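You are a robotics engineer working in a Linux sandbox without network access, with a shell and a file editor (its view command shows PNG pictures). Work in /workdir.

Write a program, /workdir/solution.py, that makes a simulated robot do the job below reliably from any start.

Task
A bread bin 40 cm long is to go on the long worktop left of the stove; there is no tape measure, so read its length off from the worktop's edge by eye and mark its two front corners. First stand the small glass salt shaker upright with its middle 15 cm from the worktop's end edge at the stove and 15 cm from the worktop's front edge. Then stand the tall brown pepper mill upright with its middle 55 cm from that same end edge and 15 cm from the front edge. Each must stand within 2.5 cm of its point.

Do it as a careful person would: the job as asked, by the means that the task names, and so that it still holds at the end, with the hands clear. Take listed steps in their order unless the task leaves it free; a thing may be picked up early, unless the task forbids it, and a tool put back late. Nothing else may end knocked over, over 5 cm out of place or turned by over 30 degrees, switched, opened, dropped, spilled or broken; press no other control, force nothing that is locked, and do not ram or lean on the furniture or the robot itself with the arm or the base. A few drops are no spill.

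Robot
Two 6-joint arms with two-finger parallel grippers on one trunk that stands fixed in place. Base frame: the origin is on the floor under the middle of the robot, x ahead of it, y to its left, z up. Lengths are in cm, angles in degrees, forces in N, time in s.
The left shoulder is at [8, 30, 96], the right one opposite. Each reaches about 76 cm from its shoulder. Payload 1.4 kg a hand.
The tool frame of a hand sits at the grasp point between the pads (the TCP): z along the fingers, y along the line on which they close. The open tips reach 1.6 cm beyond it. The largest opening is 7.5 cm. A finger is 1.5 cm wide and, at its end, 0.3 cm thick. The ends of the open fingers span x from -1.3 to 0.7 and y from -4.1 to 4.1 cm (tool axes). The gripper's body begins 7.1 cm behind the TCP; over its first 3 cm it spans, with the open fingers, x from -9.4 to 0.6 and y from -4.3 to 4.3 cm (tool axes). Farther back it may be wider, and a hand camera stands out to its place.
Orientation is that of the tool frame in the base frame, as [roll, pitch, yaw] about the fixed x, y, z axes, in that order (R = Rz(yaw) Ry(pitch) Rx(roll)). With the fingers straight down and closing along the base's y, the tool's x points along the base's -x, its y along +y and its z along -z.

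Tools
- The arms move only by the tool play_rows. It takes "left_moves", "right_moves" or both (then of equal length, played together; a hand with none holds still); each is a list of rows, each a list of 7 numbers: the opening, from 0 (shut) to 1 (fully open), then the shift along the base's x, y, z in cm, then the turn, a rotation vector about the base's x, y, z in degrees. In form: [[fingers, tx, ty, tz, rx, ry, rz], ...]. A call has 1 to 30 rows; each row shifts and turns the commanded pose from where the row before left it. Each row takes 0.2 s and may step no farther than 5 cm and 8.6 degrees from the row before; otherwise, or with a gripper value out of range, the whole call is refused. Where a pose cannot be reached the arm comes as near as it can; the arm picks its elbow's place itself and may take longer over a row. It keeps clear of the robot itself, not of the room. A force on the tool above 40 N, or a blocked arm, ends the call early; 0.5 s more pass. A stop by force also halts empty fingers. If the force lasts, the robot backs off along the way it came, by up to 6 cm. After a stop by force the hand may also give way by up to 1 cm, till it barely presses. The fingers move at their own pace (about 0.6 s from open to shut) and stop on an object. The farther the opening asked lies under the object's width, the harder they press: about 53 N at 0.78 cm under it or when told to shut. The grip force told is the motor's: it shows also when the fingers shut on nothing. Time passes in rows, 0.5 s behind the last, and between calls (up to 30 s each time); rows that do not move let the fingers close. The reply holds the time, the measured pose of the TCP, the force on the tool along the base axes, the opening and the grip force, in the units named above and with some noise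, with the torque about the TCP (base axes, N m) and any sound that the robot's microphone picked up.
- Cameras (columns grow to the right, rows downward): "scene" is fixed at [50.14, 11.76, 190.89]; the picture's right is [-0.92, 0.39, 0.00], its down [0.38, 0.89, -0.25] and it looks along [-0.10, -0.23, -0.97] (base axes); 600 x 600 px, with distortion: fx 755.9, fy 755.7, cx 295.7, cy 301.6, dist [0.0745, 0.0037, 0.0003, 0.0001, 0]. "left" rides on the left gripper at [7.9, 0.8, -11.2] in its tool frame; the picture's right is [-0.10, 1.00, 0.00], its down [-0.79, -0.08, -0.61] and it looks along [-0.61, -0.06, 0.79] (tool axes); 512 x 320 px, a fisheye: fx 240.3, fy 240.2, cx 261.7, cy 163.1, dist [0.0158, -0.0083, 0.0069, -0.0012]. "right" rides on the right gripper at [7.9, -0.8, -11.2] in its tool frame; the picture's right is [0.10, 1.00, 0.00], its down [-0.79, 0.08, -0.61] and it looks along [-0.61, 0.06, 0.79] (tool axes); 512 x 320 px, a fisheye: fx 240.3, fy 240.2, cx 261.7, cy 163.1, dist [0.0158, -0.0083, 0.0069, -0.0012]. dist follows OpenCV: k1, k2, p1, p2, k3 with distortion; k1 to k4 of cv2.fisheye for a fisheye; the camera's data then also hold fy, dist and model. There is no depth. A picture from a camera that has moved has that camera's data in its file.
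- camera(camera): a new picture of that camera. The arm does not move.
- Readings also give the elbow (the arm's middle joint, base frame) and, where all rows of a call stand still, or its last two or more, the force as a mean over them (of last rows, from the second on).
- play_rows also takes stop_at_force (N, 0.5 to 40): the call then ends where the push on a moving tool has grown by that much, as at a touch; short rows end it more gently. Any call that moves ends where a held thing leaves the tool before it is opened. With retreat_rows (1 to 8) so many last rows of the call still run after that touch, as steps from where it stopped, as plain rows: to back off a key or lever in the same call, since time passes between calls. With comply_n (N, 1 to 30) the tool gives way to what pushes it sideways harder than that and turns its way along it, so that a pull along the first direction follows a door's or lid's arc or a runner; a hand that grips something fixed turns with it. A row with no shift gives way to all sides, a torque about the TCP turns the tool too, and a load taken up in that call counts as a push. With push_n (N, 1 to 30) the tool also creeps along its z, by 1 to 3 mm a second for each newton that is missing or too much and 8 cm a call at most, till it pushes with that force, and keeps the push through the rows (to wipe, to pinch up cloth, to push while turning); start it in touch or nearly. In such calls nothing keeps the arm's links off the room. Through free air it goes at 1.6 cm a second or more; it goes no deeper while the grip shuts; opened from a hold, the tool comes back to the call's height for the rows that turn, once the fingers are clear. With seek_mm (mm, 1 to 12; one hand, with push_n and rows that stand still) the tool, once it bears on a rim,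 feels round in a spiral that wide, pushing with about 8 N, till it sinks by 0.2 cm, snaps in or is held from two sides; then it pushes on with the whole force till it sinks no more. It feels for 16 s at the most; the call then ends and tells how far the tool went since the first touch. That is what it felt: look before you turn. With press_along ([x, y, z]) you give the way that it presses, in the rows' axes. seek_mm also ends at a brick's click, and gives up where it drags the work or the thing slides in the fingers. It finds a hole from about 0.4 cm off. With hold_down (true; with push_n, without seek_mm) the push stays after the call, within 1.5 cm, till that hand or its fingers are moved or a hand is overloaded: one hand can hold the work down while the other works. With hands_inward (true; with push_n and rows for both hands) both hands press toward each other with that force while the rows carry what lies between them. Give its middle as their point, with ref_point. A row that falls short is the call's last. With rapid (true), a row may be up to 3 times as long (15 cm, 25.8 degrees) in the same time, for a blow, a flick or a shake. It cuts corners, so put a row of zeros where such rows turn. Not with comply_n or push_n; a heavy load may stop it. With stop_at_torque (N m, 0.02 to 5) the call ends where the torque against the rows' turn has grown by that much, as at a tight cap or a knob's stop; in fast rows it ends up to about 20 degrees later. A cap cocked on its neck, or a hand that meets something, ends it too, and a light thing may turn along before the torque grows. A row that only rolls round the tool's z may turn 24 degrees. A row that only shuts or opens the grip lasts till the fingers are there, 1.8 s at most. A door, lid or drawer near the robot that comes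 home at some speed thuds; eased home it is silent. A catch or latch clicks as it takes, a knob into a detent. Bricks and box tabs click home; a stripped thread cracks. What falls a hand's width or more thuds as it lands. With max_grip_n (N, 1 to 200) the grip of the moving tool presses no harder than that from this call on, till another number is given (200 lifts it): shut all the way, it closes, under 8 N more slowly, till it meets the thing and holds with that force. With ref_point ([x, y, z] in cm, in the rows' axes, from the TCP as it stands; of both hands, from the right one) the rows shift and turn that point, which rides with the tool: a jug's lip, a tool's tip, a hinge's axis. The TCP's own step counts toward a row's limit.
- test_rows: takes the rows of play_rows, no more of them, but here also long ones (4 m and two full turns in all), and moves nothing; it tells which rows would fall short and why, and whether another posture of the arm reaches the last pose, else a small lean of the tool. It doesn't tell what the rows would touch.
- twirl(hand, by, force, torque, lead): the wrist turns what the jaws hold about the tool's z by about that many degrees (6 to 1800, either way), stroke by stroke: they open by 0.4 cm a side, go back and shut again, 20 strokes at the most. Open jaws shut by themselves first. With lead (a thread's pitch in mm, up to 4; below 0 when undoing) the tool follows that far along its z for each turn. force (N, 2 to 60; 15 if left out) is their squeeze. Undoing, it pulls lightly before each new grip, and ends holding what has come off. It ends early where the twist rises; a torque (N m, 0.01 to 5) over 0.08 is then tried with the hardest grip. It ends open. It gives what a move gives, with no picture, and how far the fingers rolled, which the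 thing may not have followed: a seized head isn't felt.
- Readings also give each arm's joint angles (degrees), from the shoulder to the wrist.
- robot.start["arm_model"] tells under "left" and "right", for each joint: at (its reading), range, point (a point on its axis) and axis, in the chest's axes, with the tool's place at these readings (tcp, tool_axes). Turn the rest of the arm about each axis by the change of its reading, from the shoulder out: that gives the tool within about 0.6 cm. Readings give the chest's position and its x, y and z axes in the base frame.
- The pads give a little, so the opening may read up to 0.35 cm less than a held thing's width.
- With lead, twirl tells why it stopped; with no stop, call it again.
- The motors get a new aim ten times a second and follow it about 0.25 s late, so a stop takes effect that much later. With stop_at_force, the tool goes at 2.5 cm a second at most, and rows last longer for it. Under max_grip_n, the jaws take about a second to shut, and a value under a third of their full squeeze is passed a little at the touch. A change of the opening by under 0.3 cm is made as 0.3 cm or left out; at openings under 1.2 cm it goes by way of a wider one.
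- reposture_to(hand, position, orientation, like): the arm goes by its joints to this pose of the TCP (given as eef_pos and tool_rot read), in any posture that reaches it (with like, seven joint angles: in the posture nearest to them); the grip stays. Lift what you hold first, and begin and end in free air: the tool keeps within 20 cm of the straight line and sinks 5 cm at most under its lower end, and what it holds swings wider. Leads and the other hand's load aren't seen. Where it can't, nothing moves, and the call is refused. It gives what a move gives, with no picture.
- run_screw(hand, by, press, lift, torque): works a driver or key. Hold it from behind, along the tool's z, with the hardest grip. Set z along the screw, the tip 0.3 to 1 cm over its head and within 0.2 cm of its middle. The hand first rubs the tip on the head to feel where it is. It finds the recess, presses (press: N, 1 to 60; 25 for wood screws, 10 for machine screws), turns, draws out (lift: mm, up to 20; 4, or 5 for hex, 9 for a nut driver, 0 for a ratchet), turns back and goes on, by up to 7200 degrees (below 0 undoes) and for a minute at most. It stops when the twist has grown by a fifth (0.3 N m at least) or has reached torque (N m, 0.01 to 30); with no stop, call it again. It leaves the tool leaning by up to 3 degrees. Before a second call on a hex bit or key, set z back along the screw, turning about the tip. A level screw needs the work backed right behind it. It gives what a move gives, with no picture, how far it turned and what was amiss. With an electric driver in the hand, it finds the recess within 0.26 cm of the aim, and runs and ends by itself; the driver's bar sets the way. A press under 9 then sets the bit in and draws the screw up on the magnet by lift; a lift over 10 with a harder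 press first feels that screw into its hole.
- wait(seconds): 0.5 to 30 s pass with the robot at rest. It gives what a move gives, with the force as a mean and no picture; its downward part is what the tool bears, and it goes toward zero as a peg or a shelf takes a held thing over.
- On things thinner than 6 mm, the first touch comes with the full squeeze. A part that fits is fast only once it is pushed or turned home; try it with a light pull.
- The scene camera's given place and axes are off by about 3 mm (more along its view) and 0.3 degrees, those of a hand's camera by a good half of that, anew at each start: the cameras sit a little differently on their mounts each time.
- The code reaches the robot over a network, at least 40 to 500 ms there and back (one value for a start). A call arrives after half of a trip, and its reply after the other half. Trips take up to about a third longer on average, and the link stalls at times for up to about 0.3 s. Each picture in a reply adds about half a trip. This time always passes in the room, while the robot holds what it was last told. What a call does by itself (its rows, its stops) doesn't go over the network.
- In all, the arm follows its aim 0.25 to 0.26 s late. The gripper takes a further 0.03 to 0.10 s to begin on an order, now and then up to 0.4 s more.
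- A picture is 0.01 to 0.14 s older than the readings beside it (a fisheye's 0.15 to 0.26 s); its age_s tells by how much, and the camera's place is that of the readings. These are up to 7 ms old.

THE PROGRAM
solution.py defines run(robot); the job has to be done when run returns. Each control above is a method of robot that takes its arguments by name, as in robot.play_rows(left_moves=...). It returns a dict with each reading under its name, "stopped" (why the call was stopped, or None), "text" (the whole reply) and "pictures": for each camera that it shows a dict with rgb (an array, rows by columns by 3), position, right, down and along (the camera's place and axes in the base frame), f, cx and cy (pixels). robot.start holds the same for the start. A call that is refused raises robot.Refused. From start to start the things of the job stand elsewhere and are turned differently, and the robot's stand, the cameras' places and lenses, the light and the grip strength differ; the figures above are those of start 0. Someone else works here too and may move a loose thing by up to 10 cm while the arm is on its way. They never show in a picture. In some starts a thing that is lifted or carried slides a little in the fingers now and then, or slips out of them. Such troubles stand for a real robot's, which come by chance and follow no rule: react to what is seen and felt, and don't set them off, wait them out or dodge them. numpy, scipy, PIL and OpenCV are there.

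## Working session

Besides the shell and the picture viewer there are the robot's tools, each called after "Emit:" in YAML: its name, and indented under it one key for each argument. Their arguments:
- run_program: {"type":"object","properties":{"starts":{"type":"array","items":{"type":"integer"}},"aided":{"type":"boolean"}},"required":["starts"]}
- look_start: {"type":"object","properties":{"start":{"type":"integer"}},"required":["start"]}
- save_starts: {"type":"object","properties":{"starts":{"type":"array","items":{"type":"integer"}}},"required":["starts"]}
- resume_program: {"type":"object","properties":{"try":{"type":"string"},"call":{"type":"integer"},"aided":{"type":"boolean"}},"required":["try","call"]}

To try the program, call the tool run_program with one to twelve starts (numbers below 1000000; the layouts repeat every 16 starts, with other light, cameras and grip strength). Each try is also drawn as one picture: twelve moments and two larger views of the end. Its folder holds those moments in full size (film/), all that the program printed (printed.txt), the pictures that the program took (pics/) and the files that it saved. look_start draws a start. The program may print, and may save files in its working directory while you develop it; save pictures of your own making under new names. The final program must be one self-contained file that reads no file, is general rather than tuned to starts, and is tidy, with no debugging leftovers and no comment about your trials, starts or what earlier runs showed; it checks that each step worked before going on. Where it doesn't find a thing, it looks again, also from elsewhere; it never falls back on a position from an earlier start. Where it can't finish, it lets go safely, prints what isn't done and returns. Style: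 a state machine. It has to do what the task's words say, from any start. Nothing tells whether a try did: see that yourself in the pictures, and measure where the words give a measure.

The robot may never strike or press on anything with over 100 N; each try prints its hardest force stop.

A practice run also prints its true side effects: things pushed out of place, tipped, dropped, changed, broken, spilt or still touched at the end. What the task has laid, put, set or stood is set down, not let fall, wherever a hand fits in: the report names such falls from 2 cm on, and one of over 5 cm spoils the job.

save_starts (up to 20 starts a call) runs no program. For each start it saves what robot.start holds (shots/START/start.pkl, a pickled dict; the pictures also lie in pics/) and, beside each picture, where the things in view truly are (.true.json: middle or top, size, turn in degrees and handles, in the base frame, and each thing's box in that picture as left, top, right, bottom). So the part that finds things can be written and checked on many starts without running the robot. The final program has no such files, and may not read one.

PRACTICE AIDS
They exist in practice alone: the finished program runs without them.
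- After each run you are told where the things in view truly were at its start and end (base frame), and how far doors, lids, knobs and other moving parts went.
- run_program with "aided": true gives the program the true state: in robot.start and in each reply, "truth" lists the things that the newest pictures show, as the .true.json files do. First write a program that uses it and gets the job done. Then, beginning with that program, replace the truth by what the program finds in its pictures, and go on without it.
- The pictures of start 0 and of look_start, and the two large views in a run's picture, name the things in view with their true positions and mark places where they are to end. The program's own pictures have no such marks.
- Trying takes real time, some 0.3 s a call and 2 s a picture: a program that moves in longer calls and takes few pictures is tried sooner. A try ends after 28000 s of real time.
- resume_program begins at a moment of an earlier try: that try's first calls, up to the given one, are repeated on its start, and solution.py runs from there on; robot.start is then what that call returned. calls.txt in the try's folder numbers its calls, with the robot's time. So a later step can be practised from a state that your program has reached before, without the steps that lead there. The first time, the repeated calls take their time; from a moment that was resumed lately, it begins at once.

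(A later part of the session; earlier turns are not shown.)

View /workdir/dev/m0.png

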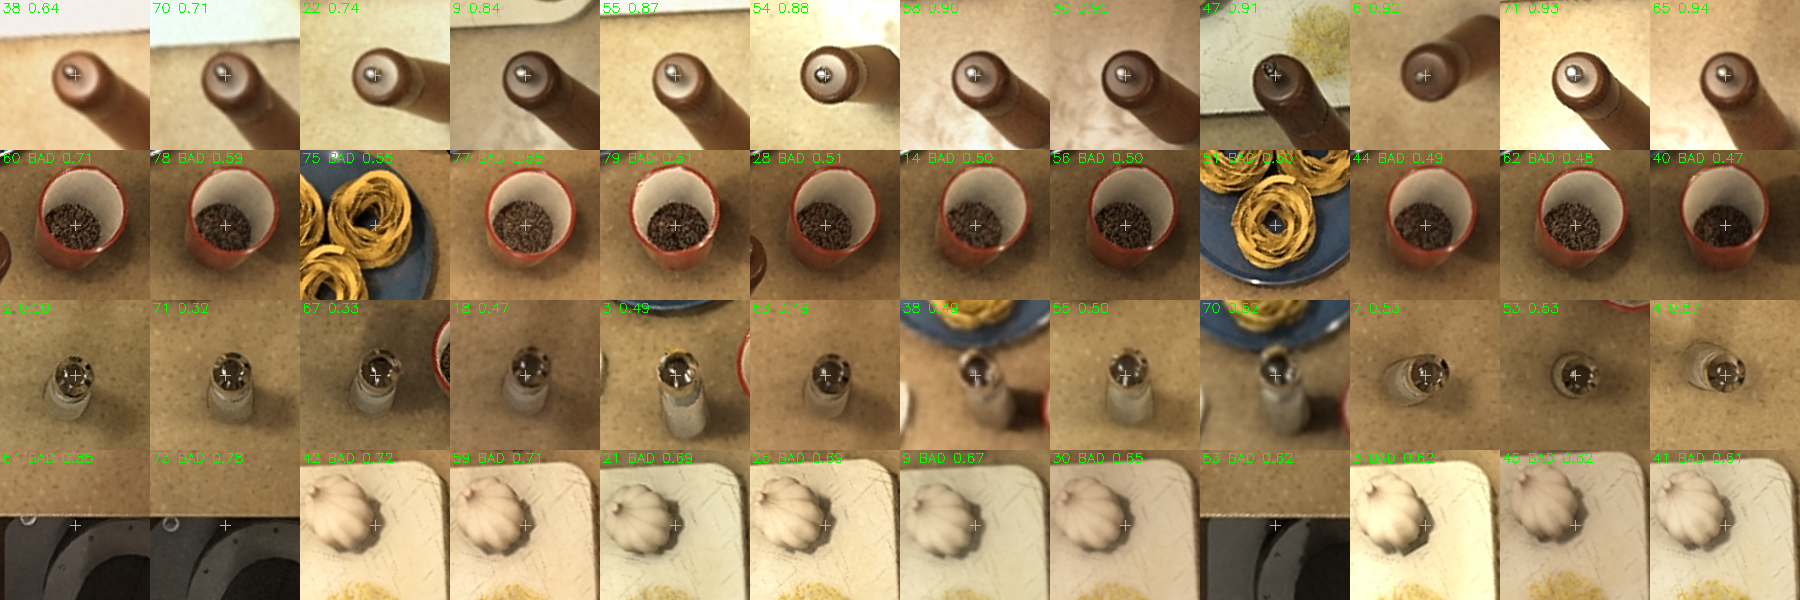

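```bash
cd /workdir && ls -la . src dev runs && cat build.sh && wc -l src/*.py && cat src/a_vision.py
```

```text
.:
total 84
drwxr-xr-x  9 agent agent  4096 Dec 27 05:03 .
drwxr-xr-x 22 root  root   4096 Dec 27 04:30 ..
drwxr-xr-x  2 agent agent  4096 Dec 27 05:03 __pycache__
-rw-r--r--  1 agent agent   201 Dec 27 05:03 build.sh
drwxr-xr-x  2 agent agent  4096 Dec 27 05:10 dev
drwxr-xr-x  2 agent agent  4096 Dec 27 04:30 pics
drwxr-xr-x  7 agent agent  4096 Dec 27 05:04 runs
drwxr-xr-x 82 agent agent  4096 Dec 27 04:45 shots
-rw-r--r--  1 agent agent 41928 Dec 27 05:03 solution.py
drwxr-xr-x  2 agent agent  4096 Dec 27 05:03 src
drwxr-xr-x  3 agent agent  4096 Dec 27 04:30 start0

dev:
total 7752
drwxr-xr-x 2 agent agent    4096 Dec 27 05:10 .
drwxr-xr-x 9 agent agent    4096 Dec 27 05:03 ..
-rw-r--r-- 1 agent agent     965 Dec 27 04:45 common.py
-rw-r--r-- 1 agent agent    2631 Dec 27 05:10 evs.py
-rw-r--r-- 1 agent agent    1398 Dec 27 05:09 fits.py
-rw-r--r-- 1 agent agent 1591876 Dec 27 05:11 m0.png
-rw-r--r-- 1 agent agent 2936343 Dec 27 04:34 m1.png
-rw-r--r-- 1 agent agent 3284149 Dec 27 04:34 m2.png
-rw-r--r-- 1 agent agent     619 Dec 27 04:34 mont.py
-rw-r--r-- 1 agent agent    1330 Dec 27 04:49 prof.py
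-rw-r--r-- 1 agent agent     835 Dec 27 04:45 rect.py
-rw-r--r-- 1 agent agent    5164 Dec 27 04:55 scene.py
-rw-r--r-- 1 agent agent    1172 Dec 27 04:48 showlog.py
-rw-r--r-- 1 agent agent   40345 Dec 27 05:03 sol.py
-rw-r--r-- 1 agent agent     957 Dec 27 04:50 t1.py
-rw-r--r-- 1 agent agent    1653 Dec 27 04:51 t2.py
-rw-r--r-- 1 agent agent     555 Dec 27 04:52 t3.py
-rw-r--r-- 1 agent agent    1545 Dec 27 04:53 t4.py
-rw-r--r-- 1 agent agent     968 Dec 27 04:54 t5.py
-rw-r--r-- 1 agent agent     732 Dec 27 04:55 t6.py
-rw-r--r-- 1 agent agent     620 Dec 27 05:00 t7.py
-rw-r--r-- 1 agent agent    1192 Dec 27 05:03 t8.py
-rw-r--r-- 1 agent agent    3542 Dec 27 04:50 vis.py

runs:
total 28
drwxr-xr-x 7 agent agent 4096 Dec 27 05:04 .
drwxr-xr-x 9 agent agent 4096 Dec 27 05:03 ..
drwxr-xr-x 4 agent agent 4096 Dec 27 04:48 005_start0
drwxr-xr-x 4 agent agent 4096 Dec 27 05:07 006_start1
drwxr-xr-x 4 agent agent 4096 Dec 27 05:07 006_start14
drwxr-xr-x 4 agent agent 4096 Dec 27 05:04 006_start3
drwxr-xr-x 4 agent agent 4096 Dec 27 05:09 006_start6

src:
total 56
drwxr-xr-x 2 agent agent  4096 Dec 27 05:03 .
drwxr-xr-x 9 agent agent  4096 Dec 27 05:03 ..
-rw-r--r-- 1 agent agent 12222 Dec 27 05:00 a_vision.py
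-rw-r--r-- 1 agent agent  8095 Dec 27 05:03 b_things.py
-rw-r--r-- 1 agent agent 12506 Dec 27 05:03 c_arm.py
-rw-r--r-- 1 agent agent  7522 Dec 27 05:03 d_job.py
-rw-r--r-- 1 agent agent  1583 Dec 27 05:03 z_dev.py
cd /workdir; cat src/a_vision.py src/b_things.py src/c_arm.py src/d_job.py > dev/sol.py; cp dev/sol.py solution.py; [ "$1" = dev ] && cat src/z_dev.py >> solution.py; python3 -m py_compile solution.py
  278 src/a_vision.py
  168 src/b_things.py
  263 src/c_arm.py
  189 src/d_job.py
   37 src/z_dev.py
  935 total
"""Mark the front corners of a bread bin on the worktop with the salt shaker and the pepper mill.

The scene camera measures the worktop's corner and finds the two things. The hand cameras steer
each grasp, and find the stove's edge where the scene camera does not show it.
Lengths are in cm and angles in degrees, in the base frame unless said otherwise.
"""

from dataclasses import dataclass
from enum import Enum, auto

import cv2
import numpy as np
from scipy import ndimage
from scipy.spatial.transform import Rotation

TOP = 91.4  # height of the kitchen's worktop
UP = np.array([0.0, 0.0, 1.0])


# --- Geometry ---

def turn(angle):
    """Rotation about the vertical."""
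    return Rotation.from_euler("z", angle, degrees=True).as_matrix()


def level_direction(heading):
    h = np.radians(heading)
    return np.stack([np.cos(h), np.sin(h), np.zeros_like(h)], -1)


def hand_axes(heading, dip):
    """Tool axes with the fingers `dip` below the horizon, closing level, the camera underneath."""
    along = level_direction(heading) * np.cos(np.radians(dip)) - UP * np.sin(np.radians(dip))
    across = level_direction(np.add(heading, 90.0))
    return np.stack([np.cross(across, along), across, along], -1)


def lattice(*ranges):
    return np.stack(np.meshgrid(*ranges, indexing="ij"), -1)


def span(half, step):
    return np.arange(-half, half + step / 2, step)


def plane_grid(xs, ys, yaw, height=0.0):
    """Points at a height over the worktop; xs and ys run along its edges."""
    return lattice(xs, ys, [TOP + height])[:, :, 0] @ turn(yaw).T


def level_distance(a, b):
    return np.linalg.norm(np.subtract(a, b)[..., :2], axis=-1)


def ramp(value, zero, one):
    """Soft threshold; what is not seen (NaN) counts as 0."""
    return np.nan_to_num(np.clip((value - zero) / (one - zero), 0.0, 1.0))


def row_quantile(values, share, fewest):
    """Quantile of what is seen in each row; 0 where fewer than `fewest` values are seen."""
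    values = np.sort(values, axis=1)
    seen = np.isfinite(values).sum(1)
    picked = values[np.arange(len(values)), (share * np.maximum(seen - 1, 0)).astype(int)]
    return np.where(seen >= fewest, picked, 0.0)


# --- Pictures ---

class Picture:
    """A picture as logarithms of lightness, red over green and blue over red.

    Pixels that are hidden by the robot or lie outside the picture read NaN.
    """

    def __init__(self, data):
        self.lens = data
        self.position = np.array(data["position"], float)
        self.axes = np.array([data["right"], data["down"], data["along"]], float).T
        smooth = cv2.GaussianBlur(np.asarray(data["rgb"], np.float32), (0, 0), 0.6)
        r, g, b = np.moveaxis(np.log(smooth + 8.0), -1, 0)
        self.tones = np.stack([(r + g + b) / 3, r - g, b - r], -1)
        self.light = self.tones[..., 0].copy()
        if data["model"] == "fisheye":
            v, u = np.indices(self.light.shape)
            self.tones[np.hypot(u - data["cx"], v - data["cy"]) > 1.07 * data["f"]] = np.nan

    def pixels_of_rays(self, rays):
        lens, k = self.lens, self.lens["dist"]
        x, y, z = np.moveaxis(rays.astype(np.float32), -1, 0)
        if lens["model"] == "fisheye":
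            r = np.hypot(x, y) + 1e-6
            t = np.arctan2(r, z)
            s = t * np.polyval(np.float32([k[3], k[2], k[1], k[0], 1]), t * t) / r
            a, b = x * s, y * s
        else:
            x, y = x / z, y / z
            r2 = x * x + y * y
            s = np.polyval(np.float32([k[4], k[1], k[0], 1]), r2)
            a = x * s + 2 * k[2] * x * y + k[3] * (r2 + 2 * x * x)
            b = y * s + 2 * k[3] * x * y + k[2] * (r2 + 2 * y * y)
        return np.stack([lens["f"] * a + lens["cx"], lens["fy"] * b + lens["cy"]], -1).astype(np.float32)

    def pixels(self, points):
        return self.pixels_of_rays((points - self.position) @ self.axes)

    def sample(self, points):
        """Tones at points of the room."""
        pixels = self.pixels(points).reshape(len(points), -1, 2)
        tones = cv2.remap(self.tones, pixels, None, cv2.INTER_LINEAR, borderValue=(np.nan,) * 4)
        return tones.reshape(points.shape)

    def hide(self, points):
        """Blank the convex hull of these points."""
        mask = np.zeros(self.light.shape, np.uint8)
        outline = cv2.convexHull(np.round(self.pixels(points.reshape(-1, 3))).astype(np.int32))
        cv2.fillConvexPoly(mask, outline, 1)
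        self.tones[mask > 0] = np.nan

    def set_neutral(self, tone):
        """Count all tones from this one, which cancels exposure and colour cast."""
        self.tones -= np.float32(tone)


def circle(count):
    return level_direction(np.arange(count) * 360.0 / count)


def ring_tones(picture, feet, height, radii):
    """Tones [foot, radius, angle, tone] on level rings around upright axes."""
    rings = np.multiply.outer(radii, circle(24)) + height * UP
    return picture.sample(feet[:, None, None] + rings)


# --- The worktop ---

def find_front_edge(picture):
    """(yaw, offset) of the worktop's front edge: the innermost long step in lightness."""
    xs = np.arange(20.0, 62.0, 0.1)

    def steps(yaw):
        light = picture.sample(plane_grid(xs, span(70.0, 0.5), yaw))[..., 0]
        return row_quantile(light[4:] - light[:-4], 0.4, 70).clip(0)

    yaw = 0.0
    for half, step in ((15.0, 0.75), (0.6, 0.1)):
        yaw = max(yaw + span(half, step), key=lambda angle: (steps(angle) ** 2).sum())
    rise = steps(yaw)
    peaks = np.flatnonzero((rise == ndimage.maximum_filter1d(rise, 7)) & (rise > 0.06))
    return (yaw, xs[peaks[-1] + 2]) if len(peaks) else None


def worktop_tone(picture, yaw, front):
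    tones = picture.sample(plane_grid(front + np.arange(1.0, 26.0, 0.5), np.arange(-25.0, 45.0, 0.5), yaw))
    return np.nanmedian(tones.reshape(-1, 3), axis=0)


def find_end_edge(picture, yaw, front):
    """Offset of the worktop's end: the thin dark gap to the stove, with bare worktop left of it."""
    ys = np.arange(-80.0, 25.0, 0.1)
    tones = picture.sample(plane_grid(front + np.arange(0.7, 26.0, 0.25), ys, yaw)).swapaxes(0, 1)
    light = ndimage.grey_erosion(np.nan_to_num(tones[..., 0], nan=9.0), (3, 1))
    depth = np.minimum(tones[:-14, :, 0], tones[14:, :, 0]) - light[7:-7]
    depth = row_quantile(np.where(depth > -4.0, depth, np.nan), 0.35, 20)
    peaks = np.flatnonzero((depth == ndimage.maximum_filter1d(depth, 15)) & (depth > 0.1))
    if not len(peaks) or depth[peaks[-1]] < 0.2:
        return None
    gap = peaks[-1] + 7
    beside = tones[gap + 8:gap + 90, np.isfinite(tones[gap, :, 0])]
    unevenness = row_quantile(np.abs(beside[5:, :, 0] - beside[:-5, :, 0]), 0.5, 10)
    return ys[gap] + 0.25 if unevenness.max(initial=0.0) < 0.2 else None


def grain(picture, points):
    """The worktop's fine speckle, with even contrast, on a grid of points."""
    light = picture.sample(points)[..., 0]
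    seen = np.isfinite(light).astype(np.float32)
    light = np.nan_to_num(light)
    fine, coarse = (cv2.GaussianBlur(light, (0, 0), s) / (cv2.GaussianBlur(seen, (0, 0), s) + 1e-6)
                    for s in (1.2, 5.0))
    speckle = (fine - coarse) * seen
    return speckle / np.sqrt(cv2.GaussianBlur(speckle ** 2, (0, 0), 8.0) + 1e-5)


def register(picture, scene, yaw, front):
    """Shift a hand picture's camera till it shows the speckle where the scene picture does."""
    step, slack = 0.15, 30
    middle = (picture.position @ turn(yaw))[1]
    points = plane_grid(front + np.arange(-3.5, 26.0, step), middle + np.arange(-15.0, 35.0, step), yaw)
    known = grain(scene, points)
    matches = []
    for rise in span(3.0, 0.25):
        seen = grain(picture, points - rise * UP)[slack:-slack, slack:-slack]
        match = cv2.matchTemplate(known, seen, cv2.TM_CCORR_NORMED)
        i, j = np.unravel_index(match.argmax(), match.shape)
        shift = turn(yaw) @ [(i - slack) * step, (j - slack) * step, rise]
        matches.append((match.max(), match.std(), shift))
    best, spread, shift = max(matches, key=lambda m: m[0])
    if best < max(0.15, 5.0 * spread):
        return False
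    picture.position = picture.position + shift
    return True


class Worktop:
    """The worktop's frame, from its front corner at the stove, and what stands on it."""

    CELL = 0.25
    CLUTTER_HEIGHT = 5.5
    STOVE_HEIGHT = 13.0

    def __init__(self, yaw, front, end):
        self.yaw, self.front, self.end = yaw, front, end
        self.clutter_distance = None

    def point(self, inward, along):
        return turn(self.yaw) @ [self.front + inward, self.end + along, TOP]

    def local(self, points):
        """Distance from the front edge, from the end edge and from the top."""
        return points @ turn(self.yaw) - [self.front, self.end, TOP]

    def grid(self, step, height=0.0):
        return plane_grid(self.front + np.arange(0.0, 50.0, step), self.end + np.arange(0.0, 100.0, step),
                          self.yaw, height)

    def map_clutter(self, picture):
        """Whatever has sharp outlines or a foreign colour is taken for a low obstacle."""
        tones = picture.sample(self.grid(self.CELL, self.CLUTTER_HEIGHT / 2))
        slope = np.hypot(*np.gradient(tones, axis=(0, 1)))
        sharp = slope[..., 0] + 2.0 * slope[..., 1] + slope[..., 2] > 0.16
        foreign = (np.abs(tones[..., 1]) > 0.3) | (np.abs(tones[..., 2]) > 0.8)
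        marks = ndimage.binary_closing(sharp | foreign, iterations=2)
        margin = int(3.0 / self.CELL)
        marks[:margin] = marks[:, :margin] = False
        labels, _ = ndimage.label(marks)
        marks &= np.bincount(labels.ravel())[labels] * self.CELL ** 2 > 2.5
        marks[-1] = True
        self.clutter_distance = ndimage.distance_transform_edt(~ndimage.binary_fill_holes(marks)) * self.CELL

    def distances(self, points):
        """Distances of points from the top, from the clutter and from what stands on the stove."""
        inward, along, height = np.moveaxis(self.local(points), -1, 0)
        outside = np.maximum(-inward, 0.0)
        clutter = ndimage.map_coordinates(self.clutter_distance, [inward / self.CELL, along / self.CELL],
                                          order=1, mode="nearest")
        return (np.where(outside > 0.0, np.hypot(outside, height.clip(0)), height),
                np.hypot(clutter + outside, (height - self.CLUTTER_HEIGHT).clip(0)),
                np.hypot((along + 3.0).clip(0), (height - self.STOVE_HEIGHT).clip(0)))


# --- The two things ---

def mill_from_above(picture, feet):
    """Likeness (0 to 1) to the mill's head: a brown rim around a steel nut, over a brown body."""
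    light, red, _ = np.moveaxis(ring_tones(picture, feet, 15.5, [2.1, 2.75]), -1, 0)
    rim = (ramp(red[:, 0], 0.0, 0.15) * ramp(red[:, 0], 0.75, 0.55)).mean(1)
    step = np.abs(red[:, 0] - red[:, 1]) + 0.3 * np.abs(light[:, 0] - light[:, 1])
    outline = np.sort(ramp(step, 0.0, 0.4), axis=1)[:, 8:].mean(1)
    nut = ring_tones(picture, feet, 17.3, [0.25])[:, 0, :, 1].mean(1)
    steel = ramp(red[:, 0].mean(1) - nut, 0.0, 0.2)
    _, top_red, top_blue = np.moveaxis(ring_tones(picture, feet, 16.4, [1.2])[:, 0], -1, 0)
    wood = ramp(top_red.mean(1), -0.2, -0.03) * ramp(np.abs(top_red - np.roll(top_red, 1, 1)).mean(1), 0.09, 0.045)
    body = picture.sample(feet[:, None] + np.outer([3.0, 6.0, 9.0], UP))[..., 1]
    return rim ** 2 * outline * steel * wood * (1.0 - ramp(body, 0.6, 0.8).max(1))


def shaker_from_above(picture, feet):
    """Likeness (0 to 1) to the shaker's cap: a dark grey, glinting disc with worktop around it."""
    light, red, blue = np.moveaxis(ring_tones(picture, feet, 7.9, [0.25, 0.6, 0.95, 1.3, 2.0, 2.5]), -1, 0)
    dark = ramp(light[:, 4:].max(1) - light[:, 1:4].min(1), 0.0, 0.7).mean(1)
    glint = ramp(light[:, :4].max((1, 2)) - light[:, :3].min((1, 2)), 0.2, 0.9)
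    tint, blush = blue[:, :3].mean((1, 2)), red[:, :3].mean((1, 2))
    grey = ramp(tint, -0.1, 0.08) * ramp(tint, 0.8, 0.55) * ramp(np.abs(blush), 0.3, 0.15)
    plain = (ramp(np.abs(red[:, 5]), 0.2, 0.1) * ramp(blue[:, 5], -0.35, -0.15)
             * ramp(np.abs(light[:, 5] - np.roll(light[:, 5], 1, 1)), 0.25, 0.08))
    return dark ** 2 * glint * grey * ramp(plain.mean(1), 0.2, 0.8)
```

```bash
cd /workdir && cat src/b_things.py
```

```text
def brown(tones):
    return ramp(tones[..., 1], -0.05, 0.15)


def white(tones):
    return ramp(tones[..., 2], -0.05, 0.2)


def any_tone(tones):
    return np.full(tones.shape[:-1], 0.8)


@dataclass(frozen=True)
class Part:
    """A convex part of a thing's side view; outline that faces outside `facing` is not used."""
    profile: tuple  # (height, radius) pairs
    tone: object
    facing: tuple = (-1.0, 1.0)  # range of the outline normal's upward component


@dataclass(frozen=True)
class Thing:
    name: str
    goal: tuple  # from the front edge, from the end edge
    radius: float
    height: float
    grip_height: float
    grip_widths: tuple
    dips: tuple  # of the fingers, the best first
    from_above: object
    parts: tuple

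    def hull(self, foot, margin):
        rings = [circle(12) * (r + margin) + z * UP for part in self.parts for z, r in part.profile]
        return foot + np.concatenate(rings + [circle(12) * (self.radius + margin), [self.height * UP]])


SHAKER = Thing(
    name="salt shaker", goal=(15.0, 15.0), radius=2.1, height=8.8,
    grip_height=5.4, grip_widths=(2.6, 4.5), dips=(38.0, 44.0, 32.0, 52.0, 28.0, 25.0, 22.0),
    from_above=shaker_from_above,
    parts=(Part(((0.45, 1.85), (3.1, 1.85), (5.2, 1.7)), white),
           Part(((6.85, 1.62), (7.7, 1.6), (8.3, 1.25), (8.65, 0.7), (8.8, 0.1)), any_tone)))
MILL = Thing(
    name="pepper mill", goal=(15.0, 55.0), radius=2.8, height=18.0,
    grip_height=10.3, grip_widths=(3.7, 5.7), dips=(33.0, 39.0, 27.0, 45.0, 21.0, 15.0),
    from_above=mill_from_above,
    parts=(Part(((0.0, 2.65), (0.5, 2.78), (11.7, 2.22)), brown, (-1.0, 0.3)),
           Part(((12.1, 2.2), (15.4, 2.38), (16.0, 2.2), (16.4, 1.8)), brown, (-0.3, 1.0))))


def find_from_above(picture, worktop, thing):
    """The foot of the upright thing in a scene picture, or None."""
    feet = worktop.grid(0.4)[4:112, 4:]
    likeness = np.concatenate([thing.from_above(picture, rows.reshape(-1, 3)) for rows in np.array_split(feet, 9)])
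    likeness = likeness.reshape(feet.shape[:2])
    peaks = np.argwhere(likeness == ndimage.maximum_filter(likeness, 13))
    best, best_foot = 0.0, None
    for peak in sorted(map(tuple, peaks), key=lambda p: -likeness[p])[:5]:
        near = feet[peak] + lattice(span(0.7, 0.1), span(0.7, 0.1), [0.0]).reshape(-1, 3)
        values = thing.from_above(picture, near)
        if values.max() > best:
            best, best_foot = values.max(), np.average(near, axis=0, weights=values ** 4)
    return best_foot if best > 0.3 else None


def outline_probes(thing, sight):
    """Per part: points and outward normals of its outline, seen along `sight` (camera to foot)."""
    ahead = sight * [1, 1, 0] / np.linalg.norm(sight[:2])
    plane = np.array([np.cross(ahead, UP), UP])
    probes = []
    for part in thing.parts:
        rays = sight + np.concatenate([circle(48) * r + z * UP for z, r in part.profile])
        flat = (rays * (sight @ ahead / (rays @ ahead))[:, None] - sight) @ plane.T
        hull = cv2.convexHull(flat.astype(np.float32))[:, 0]
        hull = np.vstack([hull, hull[:1]])
        run = np.concatenate([[0.0], np.cumsum(np.linalg.norm(np.diff(hull, axis=0), axis=1))])
        marks = np.linspace(0.0, run[-1], 36, endpoint=False)
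        before, points, after = (np.stack([np.interp(marks + s, run, c, period=run[-1]) for c in hull.T], -1)
                                 for s in (-0.1, 0.0, 0.1))
        normals = (after - before)[:, ::-1] * [1, -1]
        normals /= np.linalg.norm(normals, axis=1, keepdims=True)
        normals *= np.sign(((points - points.mean(0)) * normals).sum(1))[:, None]
        used = (normals[:, 1] >= part.facing[0]) & (normals[:, 1] <= part.facing[1])
        probes.append((part, points[used] @ plane, normals[used] @ plane))
    return probes


def from_the_side(picture, probes, feet, reach):
    """Likeness (0 to 1) to a side view: contrast across the outline, the right tone inside it."""
    fits = []
    for part, points, normals in probes:
        outer, inner, core = (picture.sample(feet[:, None] + points + normals * s) for s in (reach, -reach, -0.5))
        contrast = np.abs(outer - inner) @ np.float32([1.0, 2.5, 1.5])
        fits.append(np.nan_to_num(contrast / (contrast + 0.3) * part.tone(core), nan=0.3))
    return np.concatenate(fits, axis=1).mean(1)


def fit_from_the_side(picture, thing, expected):
    """(foot, likeness) of the thing near its expected place in a hand picture."""
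    foot = expected
    for reach, across, depth, up in ((0.3, (3.6, 0.24), (3.0, 0.6), (2.4, 0.3)),
                                     (0.14, (0.3, 0.05), (1.2, 0.15), (0.42, 0.07))):
        sight = foot - picture.position
        ahead = sight + thing.height / 2 * UP
        ahead /= np.linalg.norm(ahead)
        aside = np.cross(ahead, UP) / np.linalg.norm(ahead[:2])
        shifts = lattice(span(*across), span(*depth), span(*up)).reshape(-1, 3)
        feet = foot + shifts @ [aside, ahead, UP]
        likeness = from_the_side(picture, outline_probes(thing, sight), feet, reach)
        foot = feet[np.argmax(likeness - 0.002 * ((feet - expected) ** 2).sum(1))]
    return foot, from_the_side(picture, outline_probes(thing, sight), foot[None], 0.25)[0]


# --- The hand's true orientation ---

def straight_lines(picture):
    """Unit normals (camera axes) of the planes through a picture's straight edges, and their spread."""
    focal, centre = 230.0, np.array([400, 260])
    v, u = np.indices(2 * centre[::-1])
    pixels = picture.pixels_of_rays(np.stack([u - centre[0], v - centre[1], np.full(u.shape, focal)], -1))
    flat = cv2.remap(picture.light, pixels, None, cv2.INTER_CUBIC, borderMode=cv2.BORDER_REPLICATE)
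    flat = np.clip((flat - np.median(flat)) * 85.0 + 150.0, 0, 255).astype(np.uint8)
    seen = np.isfinite(cv2.remap(picture.tones, pixels, None, cv2.INTER_LINEAR, borderValue=(np.nan,) * 4)[..., 0])
    seen = ndimage.binary_erosion(seen, iterations=4)
    found = cv2.createLineSegmentDetector(cv2.LSD_REFINE_STD, quant=0.7).detect(flat)[0]
    ends = np.zeros((0, 2, 2)) if found is None else found.reshape(-1, 2, 2)
    ends = ends[ndimage.map_coordinates(seen, ends.mean(1).T[::-1], order=0)]
    rays = np.concatenate([ends - centre, np.full((len(ends), 2, 1), focal)], -1)
    rays /= np.linalg.norm(rays, axis=-1, keepdims=True)
    normals = np.cross(rays[:, 0], rays[:, 1])
    length = np.linalg.norm(normals, axis=1)
    long = length > 0.05
    return normals[long] / length[long, None], np.hypot(0.004, 0.0012 / length[long])


class Twist:
    """The turn from the tool's axes as read to the true ones.

    It is found from the kitchen's tiles, cupboards and edges, which run along the room's three axes.
    """

    TRIALS = lattice(*[np.radians(span(10.0, 1.25))] * 3).reshape(-1, 3)

    def __init__(self):
        self.matrix = np.eye(3)
        self.turns = Rotation.from_rotvec(self.TRIALS).as_matrix()
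        self.votes = np.zeros(len(self.TRIALS))

    def learn(self, normals, spread, axes):
        """`normals` are in the tool's axes, and `axes` are these, as read, in the room's axes."""
        misfit = np.abs(axes @ self.turns @ normals.T).min(1)
        self.votes = 0.75 * self.votes + np.exp(-0.5 * (misfit / np.hypot(spread, 0.012)) ** 2) @ (0.01 / spread)
        likely = self.votes * np.exp(-0.5 * (self.TRIALS ** 2).sum(1) / 0.35 ** 2)
        pooled = twist = self.turns[np.argmax(likely)]
        stiffness = 1.0 / np.radians(0.4) ** 2
        for _ in range(10):
            turned = normals @ twist.T
            nearest = axes[np.abs(turned @ axes.T).argmin(1)]
            misfit = (turned * nearest).sum(1)
            slope = np.cross(turned, nearest)
            weighted = slope.T / (spread * (1.0 + (misfit / (2.0 * spread)) ** 2)) ** 2
            drift = Rotation.from_matrix(twist @ pooled.T).as_rotvec()
            step = np.linalg.solve(weighted @ slope + stiffness * np.eye(3), weighted @ misfit + stiffness * drift)
            twist = Rotation.from_rotvec(-step).as_matrix() @ twist
        self.matrix = twist
```

```bash
cd /workdir && cat src/c_arm.py
```

```text
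# --- The arms ---

class Interrupted(Exception):
    """A move ended early."""


# The hand as balls in the tool's axes: x, y, z and radius.
HAND_BALLS = np.array(
    [(x, side * y, z, r) for side in (1, -1) for x, y, z, r in (
        (-0.2, 3.9, 1.0, 0.7), (0.1, 3.9, -2.0, 0.6), (-3.0, 3.9, -2.0, 0.6), (0.1, 3.9, -5.0, 0.6),
        (-6.0, 3.9, -5.0, 0.6), (-1.4, 2.4, -8.8, 2.2), (-7.4, 2.4, -8.8, 2.2))]
    + [(-4.4, 0.0, -13.0, 3.8), (-4.4, 0.0, -18.0, 4.0), (-4.4, 0.0, -24.0, 4.2),
       (3.5, 0.0, -13.0, 1.3), (8.6, 0.0, -12.2, 2.0)])
CUBE = lattice(*[[-1.0, 1.0]] * 3).reshape(-1, 3)
TRANSIT = TOP + 26.0  # the hand passes over everything on the worktop at this height


class Arm:
    """One arm. Its poses are true ones: the readings, corrected by what the hand camera has seen."""

    def __init__(self, robot, side):
        self.robot, self.side = robot, side
        self.outward = 1.0 if side == "left" else -1.0
        self.twist = Twist()
        self.offset = np.zeros(3)
        self.opening = 1.0
        self.take_readings(robot.start)
        self.aim, self.aim_axes = self.read_position, self.read_axes

        model = robot.start["arm_model"][side]
        base, shoulder, _, elbow, wrist, yaw_joint, roll_joint = np.array(model["point"])
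        tool_axes = np.array(model["tool_axes"]).T
        self.base = np.array(robot.start["chest position"]) + [base[0], base[1], shoulder[2]]
        self.shoulder_out = level_distance(shoulder, base)
        self.upper_arm, self.forearm = np.linalg.norm(elbow - shoulder), np.linalg.norm(wrist - elbow)
        self.knuckle = (roll_joint - model["tcp"]) @ tool_axes
        self.knuckle[2] = ((yaw_joint - model["tcp"]) @ tool_axes)[2]
        self.wrist_link = np.linalg.norm((wrist - model["tcp"]) @ tool_axes - self.knuckle)

    def take_readings(self, reply):
        self.read_position = np.array(reply[self.side + "_eef_pos"], float)
        self.read_axes = Rotation.from_euler("xyz", reply[self.side + "_tool_rot"], degrees=True).as_matrix()
        self.elbow = np.array(reply[self.side + "_elbow"], float)
        self.width = reply[self.side + "_width"]

    @property
    def position(self):
        return self.read_position + self.offset

    @property
    def axes(self):
        return self.read_axes @ self.twist.matrix

    @property
    def lead(self):
        """How far the command lies ahead of the soft arm."""
        return self.aim - self.read_position

    def bearing(self, points):
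        away = points - self.base
        return np.degrees(np.arctan2(away[..., 1], away[..., 0]))

    def linkage(self, positions, axes):
        """Elbow, wrist and the reach to spare at these poses."""
        axes = axes @ self.twist.matrix.T
        knuckle = positions - self.offset + axes @ self.knuckle
        outward = level_direction(self.bearing(knuckle))
        normal = np.cross(UP, outward)
        link = axes[..., 2] - normal * (axes[..., 2] * normal).sum(-1, keepdims=True)
        wrist = knuckle - self.wrist_link * link / np.linalg.norm(link, axis=-1, keepdims=True)
        shoulder = self.base + self.shoulder_out * outward
        stretch = np.linalg.norm(wrist - shoulder, axis=-1, keepdims=True)
        toward = (wrist - shoulder) / stretch
        run = (stretch ** 2 + self.upper_arm ** 2 - self.forearm ** 2) / (2 * stretch)
        rise = np.sqrt((self.upper_arm ** 2 - run ** 2).clip(0))
        elbow = shoulder + run * toward + rise * np.cross(toward, normal)
        return elbow, wrist, self.upper_arm + self.forearm - stretch[..., 0]

    def hide_in(self, scene):
        """Blank this arm in a scene picture."""
        wrist = self.position + self.axes @ HAND_BALLS[-3, :3]
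        for ends in ((self.base, self.elbow), (self.elbow, wrist)):
            scene.hide(np.array(ends)[:, None] + 4.5 * CUBE)
        hand = np.vstack([HAND_BALLS[:, None, :3] + HAND_BALLS[:, None, 3:] * CUBE, [(-12.0, 0, -17.0) + 3.5 * CUBE]])
        scene.hide(self.position + hand @ self.axes.T)

    def play(self, rows):
        for first in range(0, len(rows), 30):
            batch = np.array(rows[first:first + 30], float)
            reply = self.robot.play_rows(**{self.side + "_moves": batch.tolist()})
            self.take_readings(reply)
            if reply["stopped"]:
                self.aim, self.aim_axes = self.read_position, self.read_axes
                raise Interrupted(reply["stopped"])
            for row in batch:
                self.aim = self.aim + row[1:4]
                self.aim_axes = Rotation.from_rotvec(row[4:], degrees=True).as_matrix() @ self.aim_axes

    def shift(self, by, rotation=None, speed=1.5):
        """Shift and turn the command, at `speed` cm a row at most, easing in and out."""
        spin = np.zeros(3) if rotation is None else Rotation.from_matrix(rotation).as_rotvec(degrees=True)
        steps = int(np.ceil(max(np.linalg.norm(by) / speed, np.linalg.norm(spin) / min(7.5, 3.0 * speed), 1.0)))
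        shares = np.convolve(np.ones(steps) / steps, [0.5, 0.5])
        self.play([[self.opening, *(by * share), *(spin * share)] for share in shares])

    def go(self, position, axes, speed=3.5):
        """Command a pose, with no allowance for sag."""
        self.shift(position - self.offset - self.aim, axes @ self.twist.matrix.T @ self.aim_axes.T, speed)

    def settle(self, position, axes, within=0.25):
        """Bring the reading to a pose, leading the command by what the soft joints fall short."""
        for _ in range(4):
            miss = position - self.position
            rotation = axes @ self.axes.T
            if np.linalg.norm(miss) < within and Rotation.from_matrix(rotation).magnitude() < np.radians(1.2):
                return
            lead = self.lead + miss
            if np.linalg.norm(miss) < 1.5 and np.linalg.norm(lead) > 2.5:
                return
            self.shift(miss, rotation)

    def grip(self, opening):
        """Move the fingers gently to an opening."""
        openings = np.append(np.linspace(self.width / 7.5, opening, 6)[1:], [opening] * 2).clip(0.0, 1.0)
        self.opening = opening
        self.play([[value, 0, 0, 0, 0, 0, 0] for value in openings])

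    def park(self, swing=25.0):
        heading = self.outward * swing
        place = self.base * [1, 1, 0] + 19.0 * level_direction(heading) + TRANSIT * UP
        self.go(place, hand_axes(heading, 48.0))

    def look(self, yaw):
        """A picture of the hand camera at its true pose, without the gripper. `yaw` is the room's."""
        picture = Picture(self.robot.camera(camera=self.side)["pictures"][self.side])
        half = self.width / 2
        for side in (1, -1):
            finger = [(x, side * y, z) for y in (half - 0.1, half + 0.7)
                      for x, z in ((0.8, 1.8), (-1.5, 1.8), (0.8, -7.1), (-9.6, -7.1))]
            picture.hide(self.read_position + np.array(finger) @ self.read_axes.T)
        body = lattice(np.linspace(-9.6, 0.8, 5), span(4.8, 1.2), [-9.5, -6.9])
        picture.hide(self.read_position + body @ self.read_axes.T)
        picture.set_neutral(np.nanmedian(picture.tones.reshape(-1, 3), axis=0))

        normals, spread = straight_lines(picture)
        self.twist.learn(normals @ picture.axes.T @ self.read_axes, spread, turn(-yaw) @ self.read_axes)
        correction = self.axes @ self.read_axes.T
        picture.position = self.position + correction @ (picture.position - self.read_position)
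        picture.axes = correction @ picture.axes
        return picture


# --- Planning ---

STAND_OFFS = (10.0, 4.5, 0.0)  # the hand looks again at each of these distances from the grasp
LIFT = 2.8


@dataclass
class Station:
    """A place where a hand holds a thing that stands, and the hand's way to it."""
    arm: Arm
    thing: Thing
    foot: np.ndarray
    heading: float
    dip: float

    @property
    def axes(self):
        return hand_axes(self.heading, self.dip)

    def hand_place(self, stand_off=0.0):
        rise = self.thing.grip_height + 0.15 * stand_off
        return self.foot + rise * UP - stand_off * level_direction(self.heading)

    @property
    def entry(self):
        back = max(STAND_OFFS[0] + 4.0, level_distance(self.foot, self.arm.base) - 42.0)
        return self.hand_place(back) * [1, 1, 0] + TRANSIT * UP


@dataclass
class Plan:
    pick: Station
    place: Station
    path: np.ndarray  # rows of x, y, z and heading for the hand, at the height of the grasp
    cost: float


def densify(corners, step):
    legs = [np.linspace(a, b, int(np.linalg.norm((b - a)[:3]) / step) + 2)[1:] for a, b in zip(corners, corners[1:])]
    return np.vstack([corners[0]] + legs)


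class Planner:
    """Chooses the arm, the hand's direction and a way that keep clear of everything."""

    UNSAFE = 100.0

    def __init__(self, worktop, arms):
        self.worktop, self.arms = worktop, arms

    def cost(self, arm, positions, axes, standing, load=None):
        """Penalty for what comes close on these poses; from UNSAFE on they are not to be taken."""
        elbow, wrist, spare = arm.linkage(positions, axes)
        centres = [positions[:, None] + HAND_BALLS[:, :3] @ np.swapaxes(axes, -1, -2),
                   np.linspace(elbow, wrist, 6, axis=1)]
        radii = [HAND_BALLS[:, 3], np.full(6, 3.8)]
        top = (self.worktop.distances(centres[0])[0] - radii[0]).min()
        if load:
            centres.append(positions[:, None] + np.outer([load.radius - load.grip_height, 0.0], UP))
            radii.append([load.radius] * 2)
        centres, radii = np.concatenate(centres, axis=1), np.concatenate(radii)
        clutter, stove = ((d - radii).min() for d in self.worktop.distances(centres)[1:])
        tall = min([(np.hypot((level_distance(centres, foot) - thing.radius).clip(0),
                              (centres[..., 2] - TOP - thing.height).clip(0)) - radii).min()
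                    for thing, foot in standing.items()], default=np.inf)
        total = 0.0
        for gap, least, ample, weight in ((spare.min(), 0.3, 3.0, 2.0), (top, 0.3, 2.5, 2.0), (tall, 0.4, 4.0, 2.0),
                                          (stove, 0.0, 4.0, 1.0), (clutter, -np.inf, 2.5, 1.0)):
            total += weight * max(ample - gap, 0.0) ** 2 + self.UNSAFE * (gap < least)
        return total

    def best_station(self, arm, thing, foot, dip, standing):
        options = []
        for skew in span(45.0, 7.5):
            station = Station(arm, thing, foot, arm.bearing(foot) + skew, dip)
            way = densify([station.entry, station.hand_place(STAND_OFFS[0]), station.hand_place()], 1.5)
            options.append((self.cost(arm, way, station.axes, standing) + (skew / 20.0) ** 2, station))
        return min(options, key=lambda option: option[0])

    def best_path(self, pick, place, standing):
        arm = pick.arm
        first, last = (np.append(s.hand_place(), s.heading - arm.bearing(s.foot)) for s in (pick, place))
        routes = [[first, last]]
        for share, heading, distance in lattice([0.15, 0.5, 0.85], np.arange(0.0, 360.0, 45.0), [6.0, 13.0]).reshape(-1, 3):
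            via = first + share * (last - first) + np.append(distance * level_direction(heading), 0.0)
            if self.worktop.local(via[:3])[0] > 6.0:
                routes.append([first, via, last])
        options = []
        for route in routes:
            path = densify(route, 1.5)
            path[:, 3] += arm.bearing(path[:, :3])
            cost = self.cost(arm, path[:, :3] + LIFT * UP, hand_axes(path[:, 3], pick.dip), standing, pick.thing)
            options.append((cost + 0.1 * len(path) + 0.3 * len(route), path))
        return min(options, key=lambda option: option[0])

    def plan(self, thing, foot, goal, standing):
        """The best plan by which one arm takes the thing to the goal, or None."""
        best = None
        for arm in self.arms:
            for rank, dip in enumerate(thing.dips):
                bound = best.cost if best else self.UNSAFE
                pick_cost, pick = self.best_station(arm, thing, foot, dip, standing)
                place_cost, place = self.best_station(arm, thing, goal, dip, standing)
                cost = 0.4 * rank + pick_cost + place_cost + 0.05 * level_distance(foot, arm.base)
                if cost < bound:
                    path_cost, path = self.best_path(pick, place, standing)
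                    if cost + path_cost < bound:
                        best = Plan(pick, place, path, cost + path_cost)
        return best
```

```bash
cd /workdir && cat src/d_job.py src/z_dev.py
```

```text
# --- The job ---

class State(Enum):
    START = auto()
    SURVEY = auto()
    CHOOSE = auto()
    APPROACH = auto()
    GRASP = auto()
    CARRY = auto()
    SET_DOWN = auto()
    RELEASE = auto()
    WITHDRAW = auto()
    END = auto()


class Job:
    """The state machine: the method of each state returns the next state."""

    ORDER = (SHAKER, MILL)
    GOOD = 1.2  # a thing measured this near its point is left alone
    MOST_TRIES = 14

    def __init__(self, robot):
        self.robot = robot
        self.left, self.right = self.arms = Arm(robot, "left"), Arm(robot, "right")
        self.worktop = self.planner = self.plan = None
        self.neutral = None
        self.standing = {}
        self.tries = 0
        self.grasp_lead = self.grasp_width = None

    def run(self):
        state = State.START
        while state is not State.END:
            try:
                state = getattr(self, state.name.lower())()
            except Interrupted as reason:
                print(f"{state.name} was interrupted: {reason}")
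                state = State.RELEASE

    def scene(self):
        picture = Picture(self.robot.camera(camera="scene")["pictures"]["scene"])
        for arm in self.arms:
            arm.hide_in(picture)
        if self.neutral is not None:
            picture.set_neutral(self.neutral)
        return picture

    def start(self):
        """Raise the hands from in front of the cupboards and fold them out of the scene camera's view."""
        for arm in self.arms:
            arm.shift(max(TOP + 11.0 - arm.position[2], 0.0) * UP, speed=3.5)
            arm.park()
        return State.SURVEY

    def survey(self):
        """Measure the worktop's front edge and its end at the stove."""
        scene = self.scene()
        yaw, front = find_front_edge(scene)
        self.neutral = worktop_tone(scene, yaw, front)
        end = find_end_edge(scene, yaw, front)
        for arm in self.arms:
            arm.look(yaw)
        other = self.end_by_hand(scene, yaw, front)
        print("ends", end, other)
        if end is None:
            end = other
        self.right.park()
        self.worktop = Worktop(yaw, front, end)
        self.planner = Planner(self.worktop, self.arms)
        return State.CHOOSE

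    def end_by_hand(self, scene, yaw, front):
        arm = self.right
        for along in (-22.0, -34.0, -10.0):
            arm.go(turn(yaw) @ [min(front + 2.0, 38.0), along, TOP + 17.0], hand_axes(yaw, 72.0))
            picture = arm.look(yaw)
            if register(picture, scene, yaw, front):
                end = find_end_edge(picture, yaw, front)
                if end is not None:
                    return end
        return None

    def locate(self):
        scene = self.scene()
        self.standing = {}
        for thing in (MILL, SHAKER):
            foot = find_from_above(scene, self.worktop, thing)
            if foot is not None:
                self.standing[thing] = foot
                scene.hide(thing.hull(foot, 0.15))
        for thing, foot in self.standing.items():
            scene.hide(thing.hull(foot, 1.2))
        self.worktop.map_clutter(scene)

    def choose(self):
        """Measure where the things stand, and plan for the first one that is not on its point."""
        self.locate()
        for thing in self.ORDER:
            if thing not in self.standing:
                print("not found", thing.name)
                return State.END
            foot, goal = self.standing[thing], self.worktop.point(*thing.goal)
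            print(thing.name, foot.round(2), "off by", (foot - goal).round(2))
            if level_distance(foot, goal) > self.GOOD:
                self.tries += 1
                others = {other: place for other, place in self.standing.items() if other is not thing}
                self.plan = self.planner.plan(thing, foot, goal, others)
                if self.plan is None or self.tries > self.MOST_TRIES:
                    print("no plan")
                    return State.END
                p = self.plan
                print("plan", p.pick.arm.side, p.pick.dip, p.pick.heading, p.place.heading, p.cost, len(p.path))
                return State.APPROACH
        return State.END

    def approach(self):
        """Close in on the thing in steps, steering by the hand camera."""
        pick = self.plan.pick
        arm = pick.arm
        arm.go(pick.entry, pick.axes)
        arm.look(self.worktop.yaw)
        arm.go(pick.hand_place(STAND_OFFS[0]), pick.axes, speed=2.5)
        for stand_off in STAND_OFFS:
            for _ in range(3):
                arm.settle(pick.hand_place(stand_off), pick.axes, within=0.3 + 0.08 * stand_off)
                seen, likeness = fit_from_the_side(arm.look(self.worktop.yaw), pick.thing, pick.foot)
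                print("fit", stand_off, round(likeness, 2), (pick.foot - seen).round(2), (arm.offset + pick.foot - seen).round(2))
                if likeness < 0.35:
                    return State.WITHDRAW
                arm.offset = arm.offset + pick.foot - seen
                if np.linalg.norm(pick.hand_place(stand_off) - arm.position) < 0.55 + 0.15 * stand_off:
                    break
        return State.GRASP

    def grasp(self):
        arm, thing = self.plan.pick.arm, self.plan.pick.thing
        arm.grip(0.0)
        self.grasp_lead, self.grasp_width = arm.lead, arm.width
        print("grasp", arm.width, arm.lead.round(2), (arm.position - self.plan.pick.hand_place()).round(2))
        return State.CARRY if thing.grip_widths[0] < arm.width < thing.grip_widths[1] else State.RELEASE

    def carry(self):
        """Lift the thing a little and take it over its point, leg by leg."""
        arm, path = self.plan.pick.arm, self.plan.path
        height = arm.position[2] + LIFT
        for _ in range(4):
            if height - arm.position[2] > 0.5:
                arm.shift((height - arm.position[2]) * UP, speed=1.0)
        for first in range(0, len(path) - 1, 6):
            leg = np.diff(path[first:first + 7], axis=0)
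            leg[0, 2] += height - arm.position[2]
            arm.play([[0.0, *step[:3], 0.0, 0.0, step[3]] for step in leg])
            print("carry", arm.width, arm.lead.round(2), round(arm.position[2] - height, 2))
        return State.SET_DOWN

    def set_down(self):
        """Lower the thing till the worktop bears it: the command sinks and the hand does not."""
        arm = self.plan.pick.arm
        for _ in range(16):
            before = arm.position[2]
            arm.shift(-0.7 * UP)
            pressed = self.grasp_lead[2] - arm.lead[2]
            print("down", round(before - arm.position[2], 2), round(pressed, 2), (arm.position - self.plan.place.hand_place()).round(2))
            if before - arm.position[2] < 0.22 and pressed > 0.5:
                break
        arm.shift((pressed - 0.2) * UP)
        return State.RELEASE

    def release(self):
        self.plan.pick.arm.grip(1.0)
        return State.WITHDRAW

    def withdraw(self):
        """Draw the open hand straight back, raise it and park it."""
        arm = self.plan.pick.arm
        axes = arm.axes
        heading = np.degrees(np.arctan2(axes[1, 2], axes[0, 2]))
        here = Station(arm, self.plan.pick.thing, arm.position - self.plan.pick.thing.grip_height * UP, heading, self.plan.pick.dip)
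        arm.shift(here.hand_place(STAND_OFFS[0]) - arm.position)
        arm.go(here.entry, here.axes)
        arm.park()
        return State.CHOOSE


def run(robot):
    Job(robot).run()


# ---- development harness ----
import pickle as _pk, time as _time, traceback as _tb
_LOG = []
_FITS = []
class _Spy:
    def __init__(s, r): s._r = r; s.start = r.start; s.Refused = r.Refused; s.T = {}; s.n = 0; s.t = 0; s.see(r.start)
    def see(s, r):
        for t in r.get("truth", []) or []:
            if t["name"] in ("salt shaker", "pepper mill"):
                old = s.T.get(t["name"])
                if old is None or np.linalg.norm(np.subtract(old["centre"], t["centre"])) > .25:
                    print("   TRUTH", s.n, s.t, t["name"], t["centre"], t["tilt"])
                    s.T[t["name"]] = t
    def __getattr__(s, name):
        f = getattr(s._r, name)
        def call(**kw):
            r = f(**kw); s.n += 1; s.t = r.get("t", s.t); s.see(r)
            _LOG.append((name, kw, r))
            if r.get("stopped"): print("   STOP", s.n, s.t, r["stopped"])
            snd = [l for l in r.get("text", "").splitlines() if "sound" in l or "heard" in l]
            if snd: print("   SOUND", s.n, snd)
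            return r
        return call
_fit = fit_from_the_side
def fit_from_the_side(picture, thing, expected):
    out = _fit(picture, thing, expected)
    _FITS.append(dict(lens=picture.lens, position=picture.position, axes=picture.axes, hidden=np.packbits(np.isnan(picture.tones[..., 0])), name=thing.name, expected=expected, out=out, call=len(_LOG)))
    return out
_run = run
def run(robot):
    try:
        _run(_Spy(robot))
    except Exception:
        print(_tb.format_exc())
    _pk.dump(dict(log=_LOG, fits=_FITS), open("log.pkl", "wb"))
```

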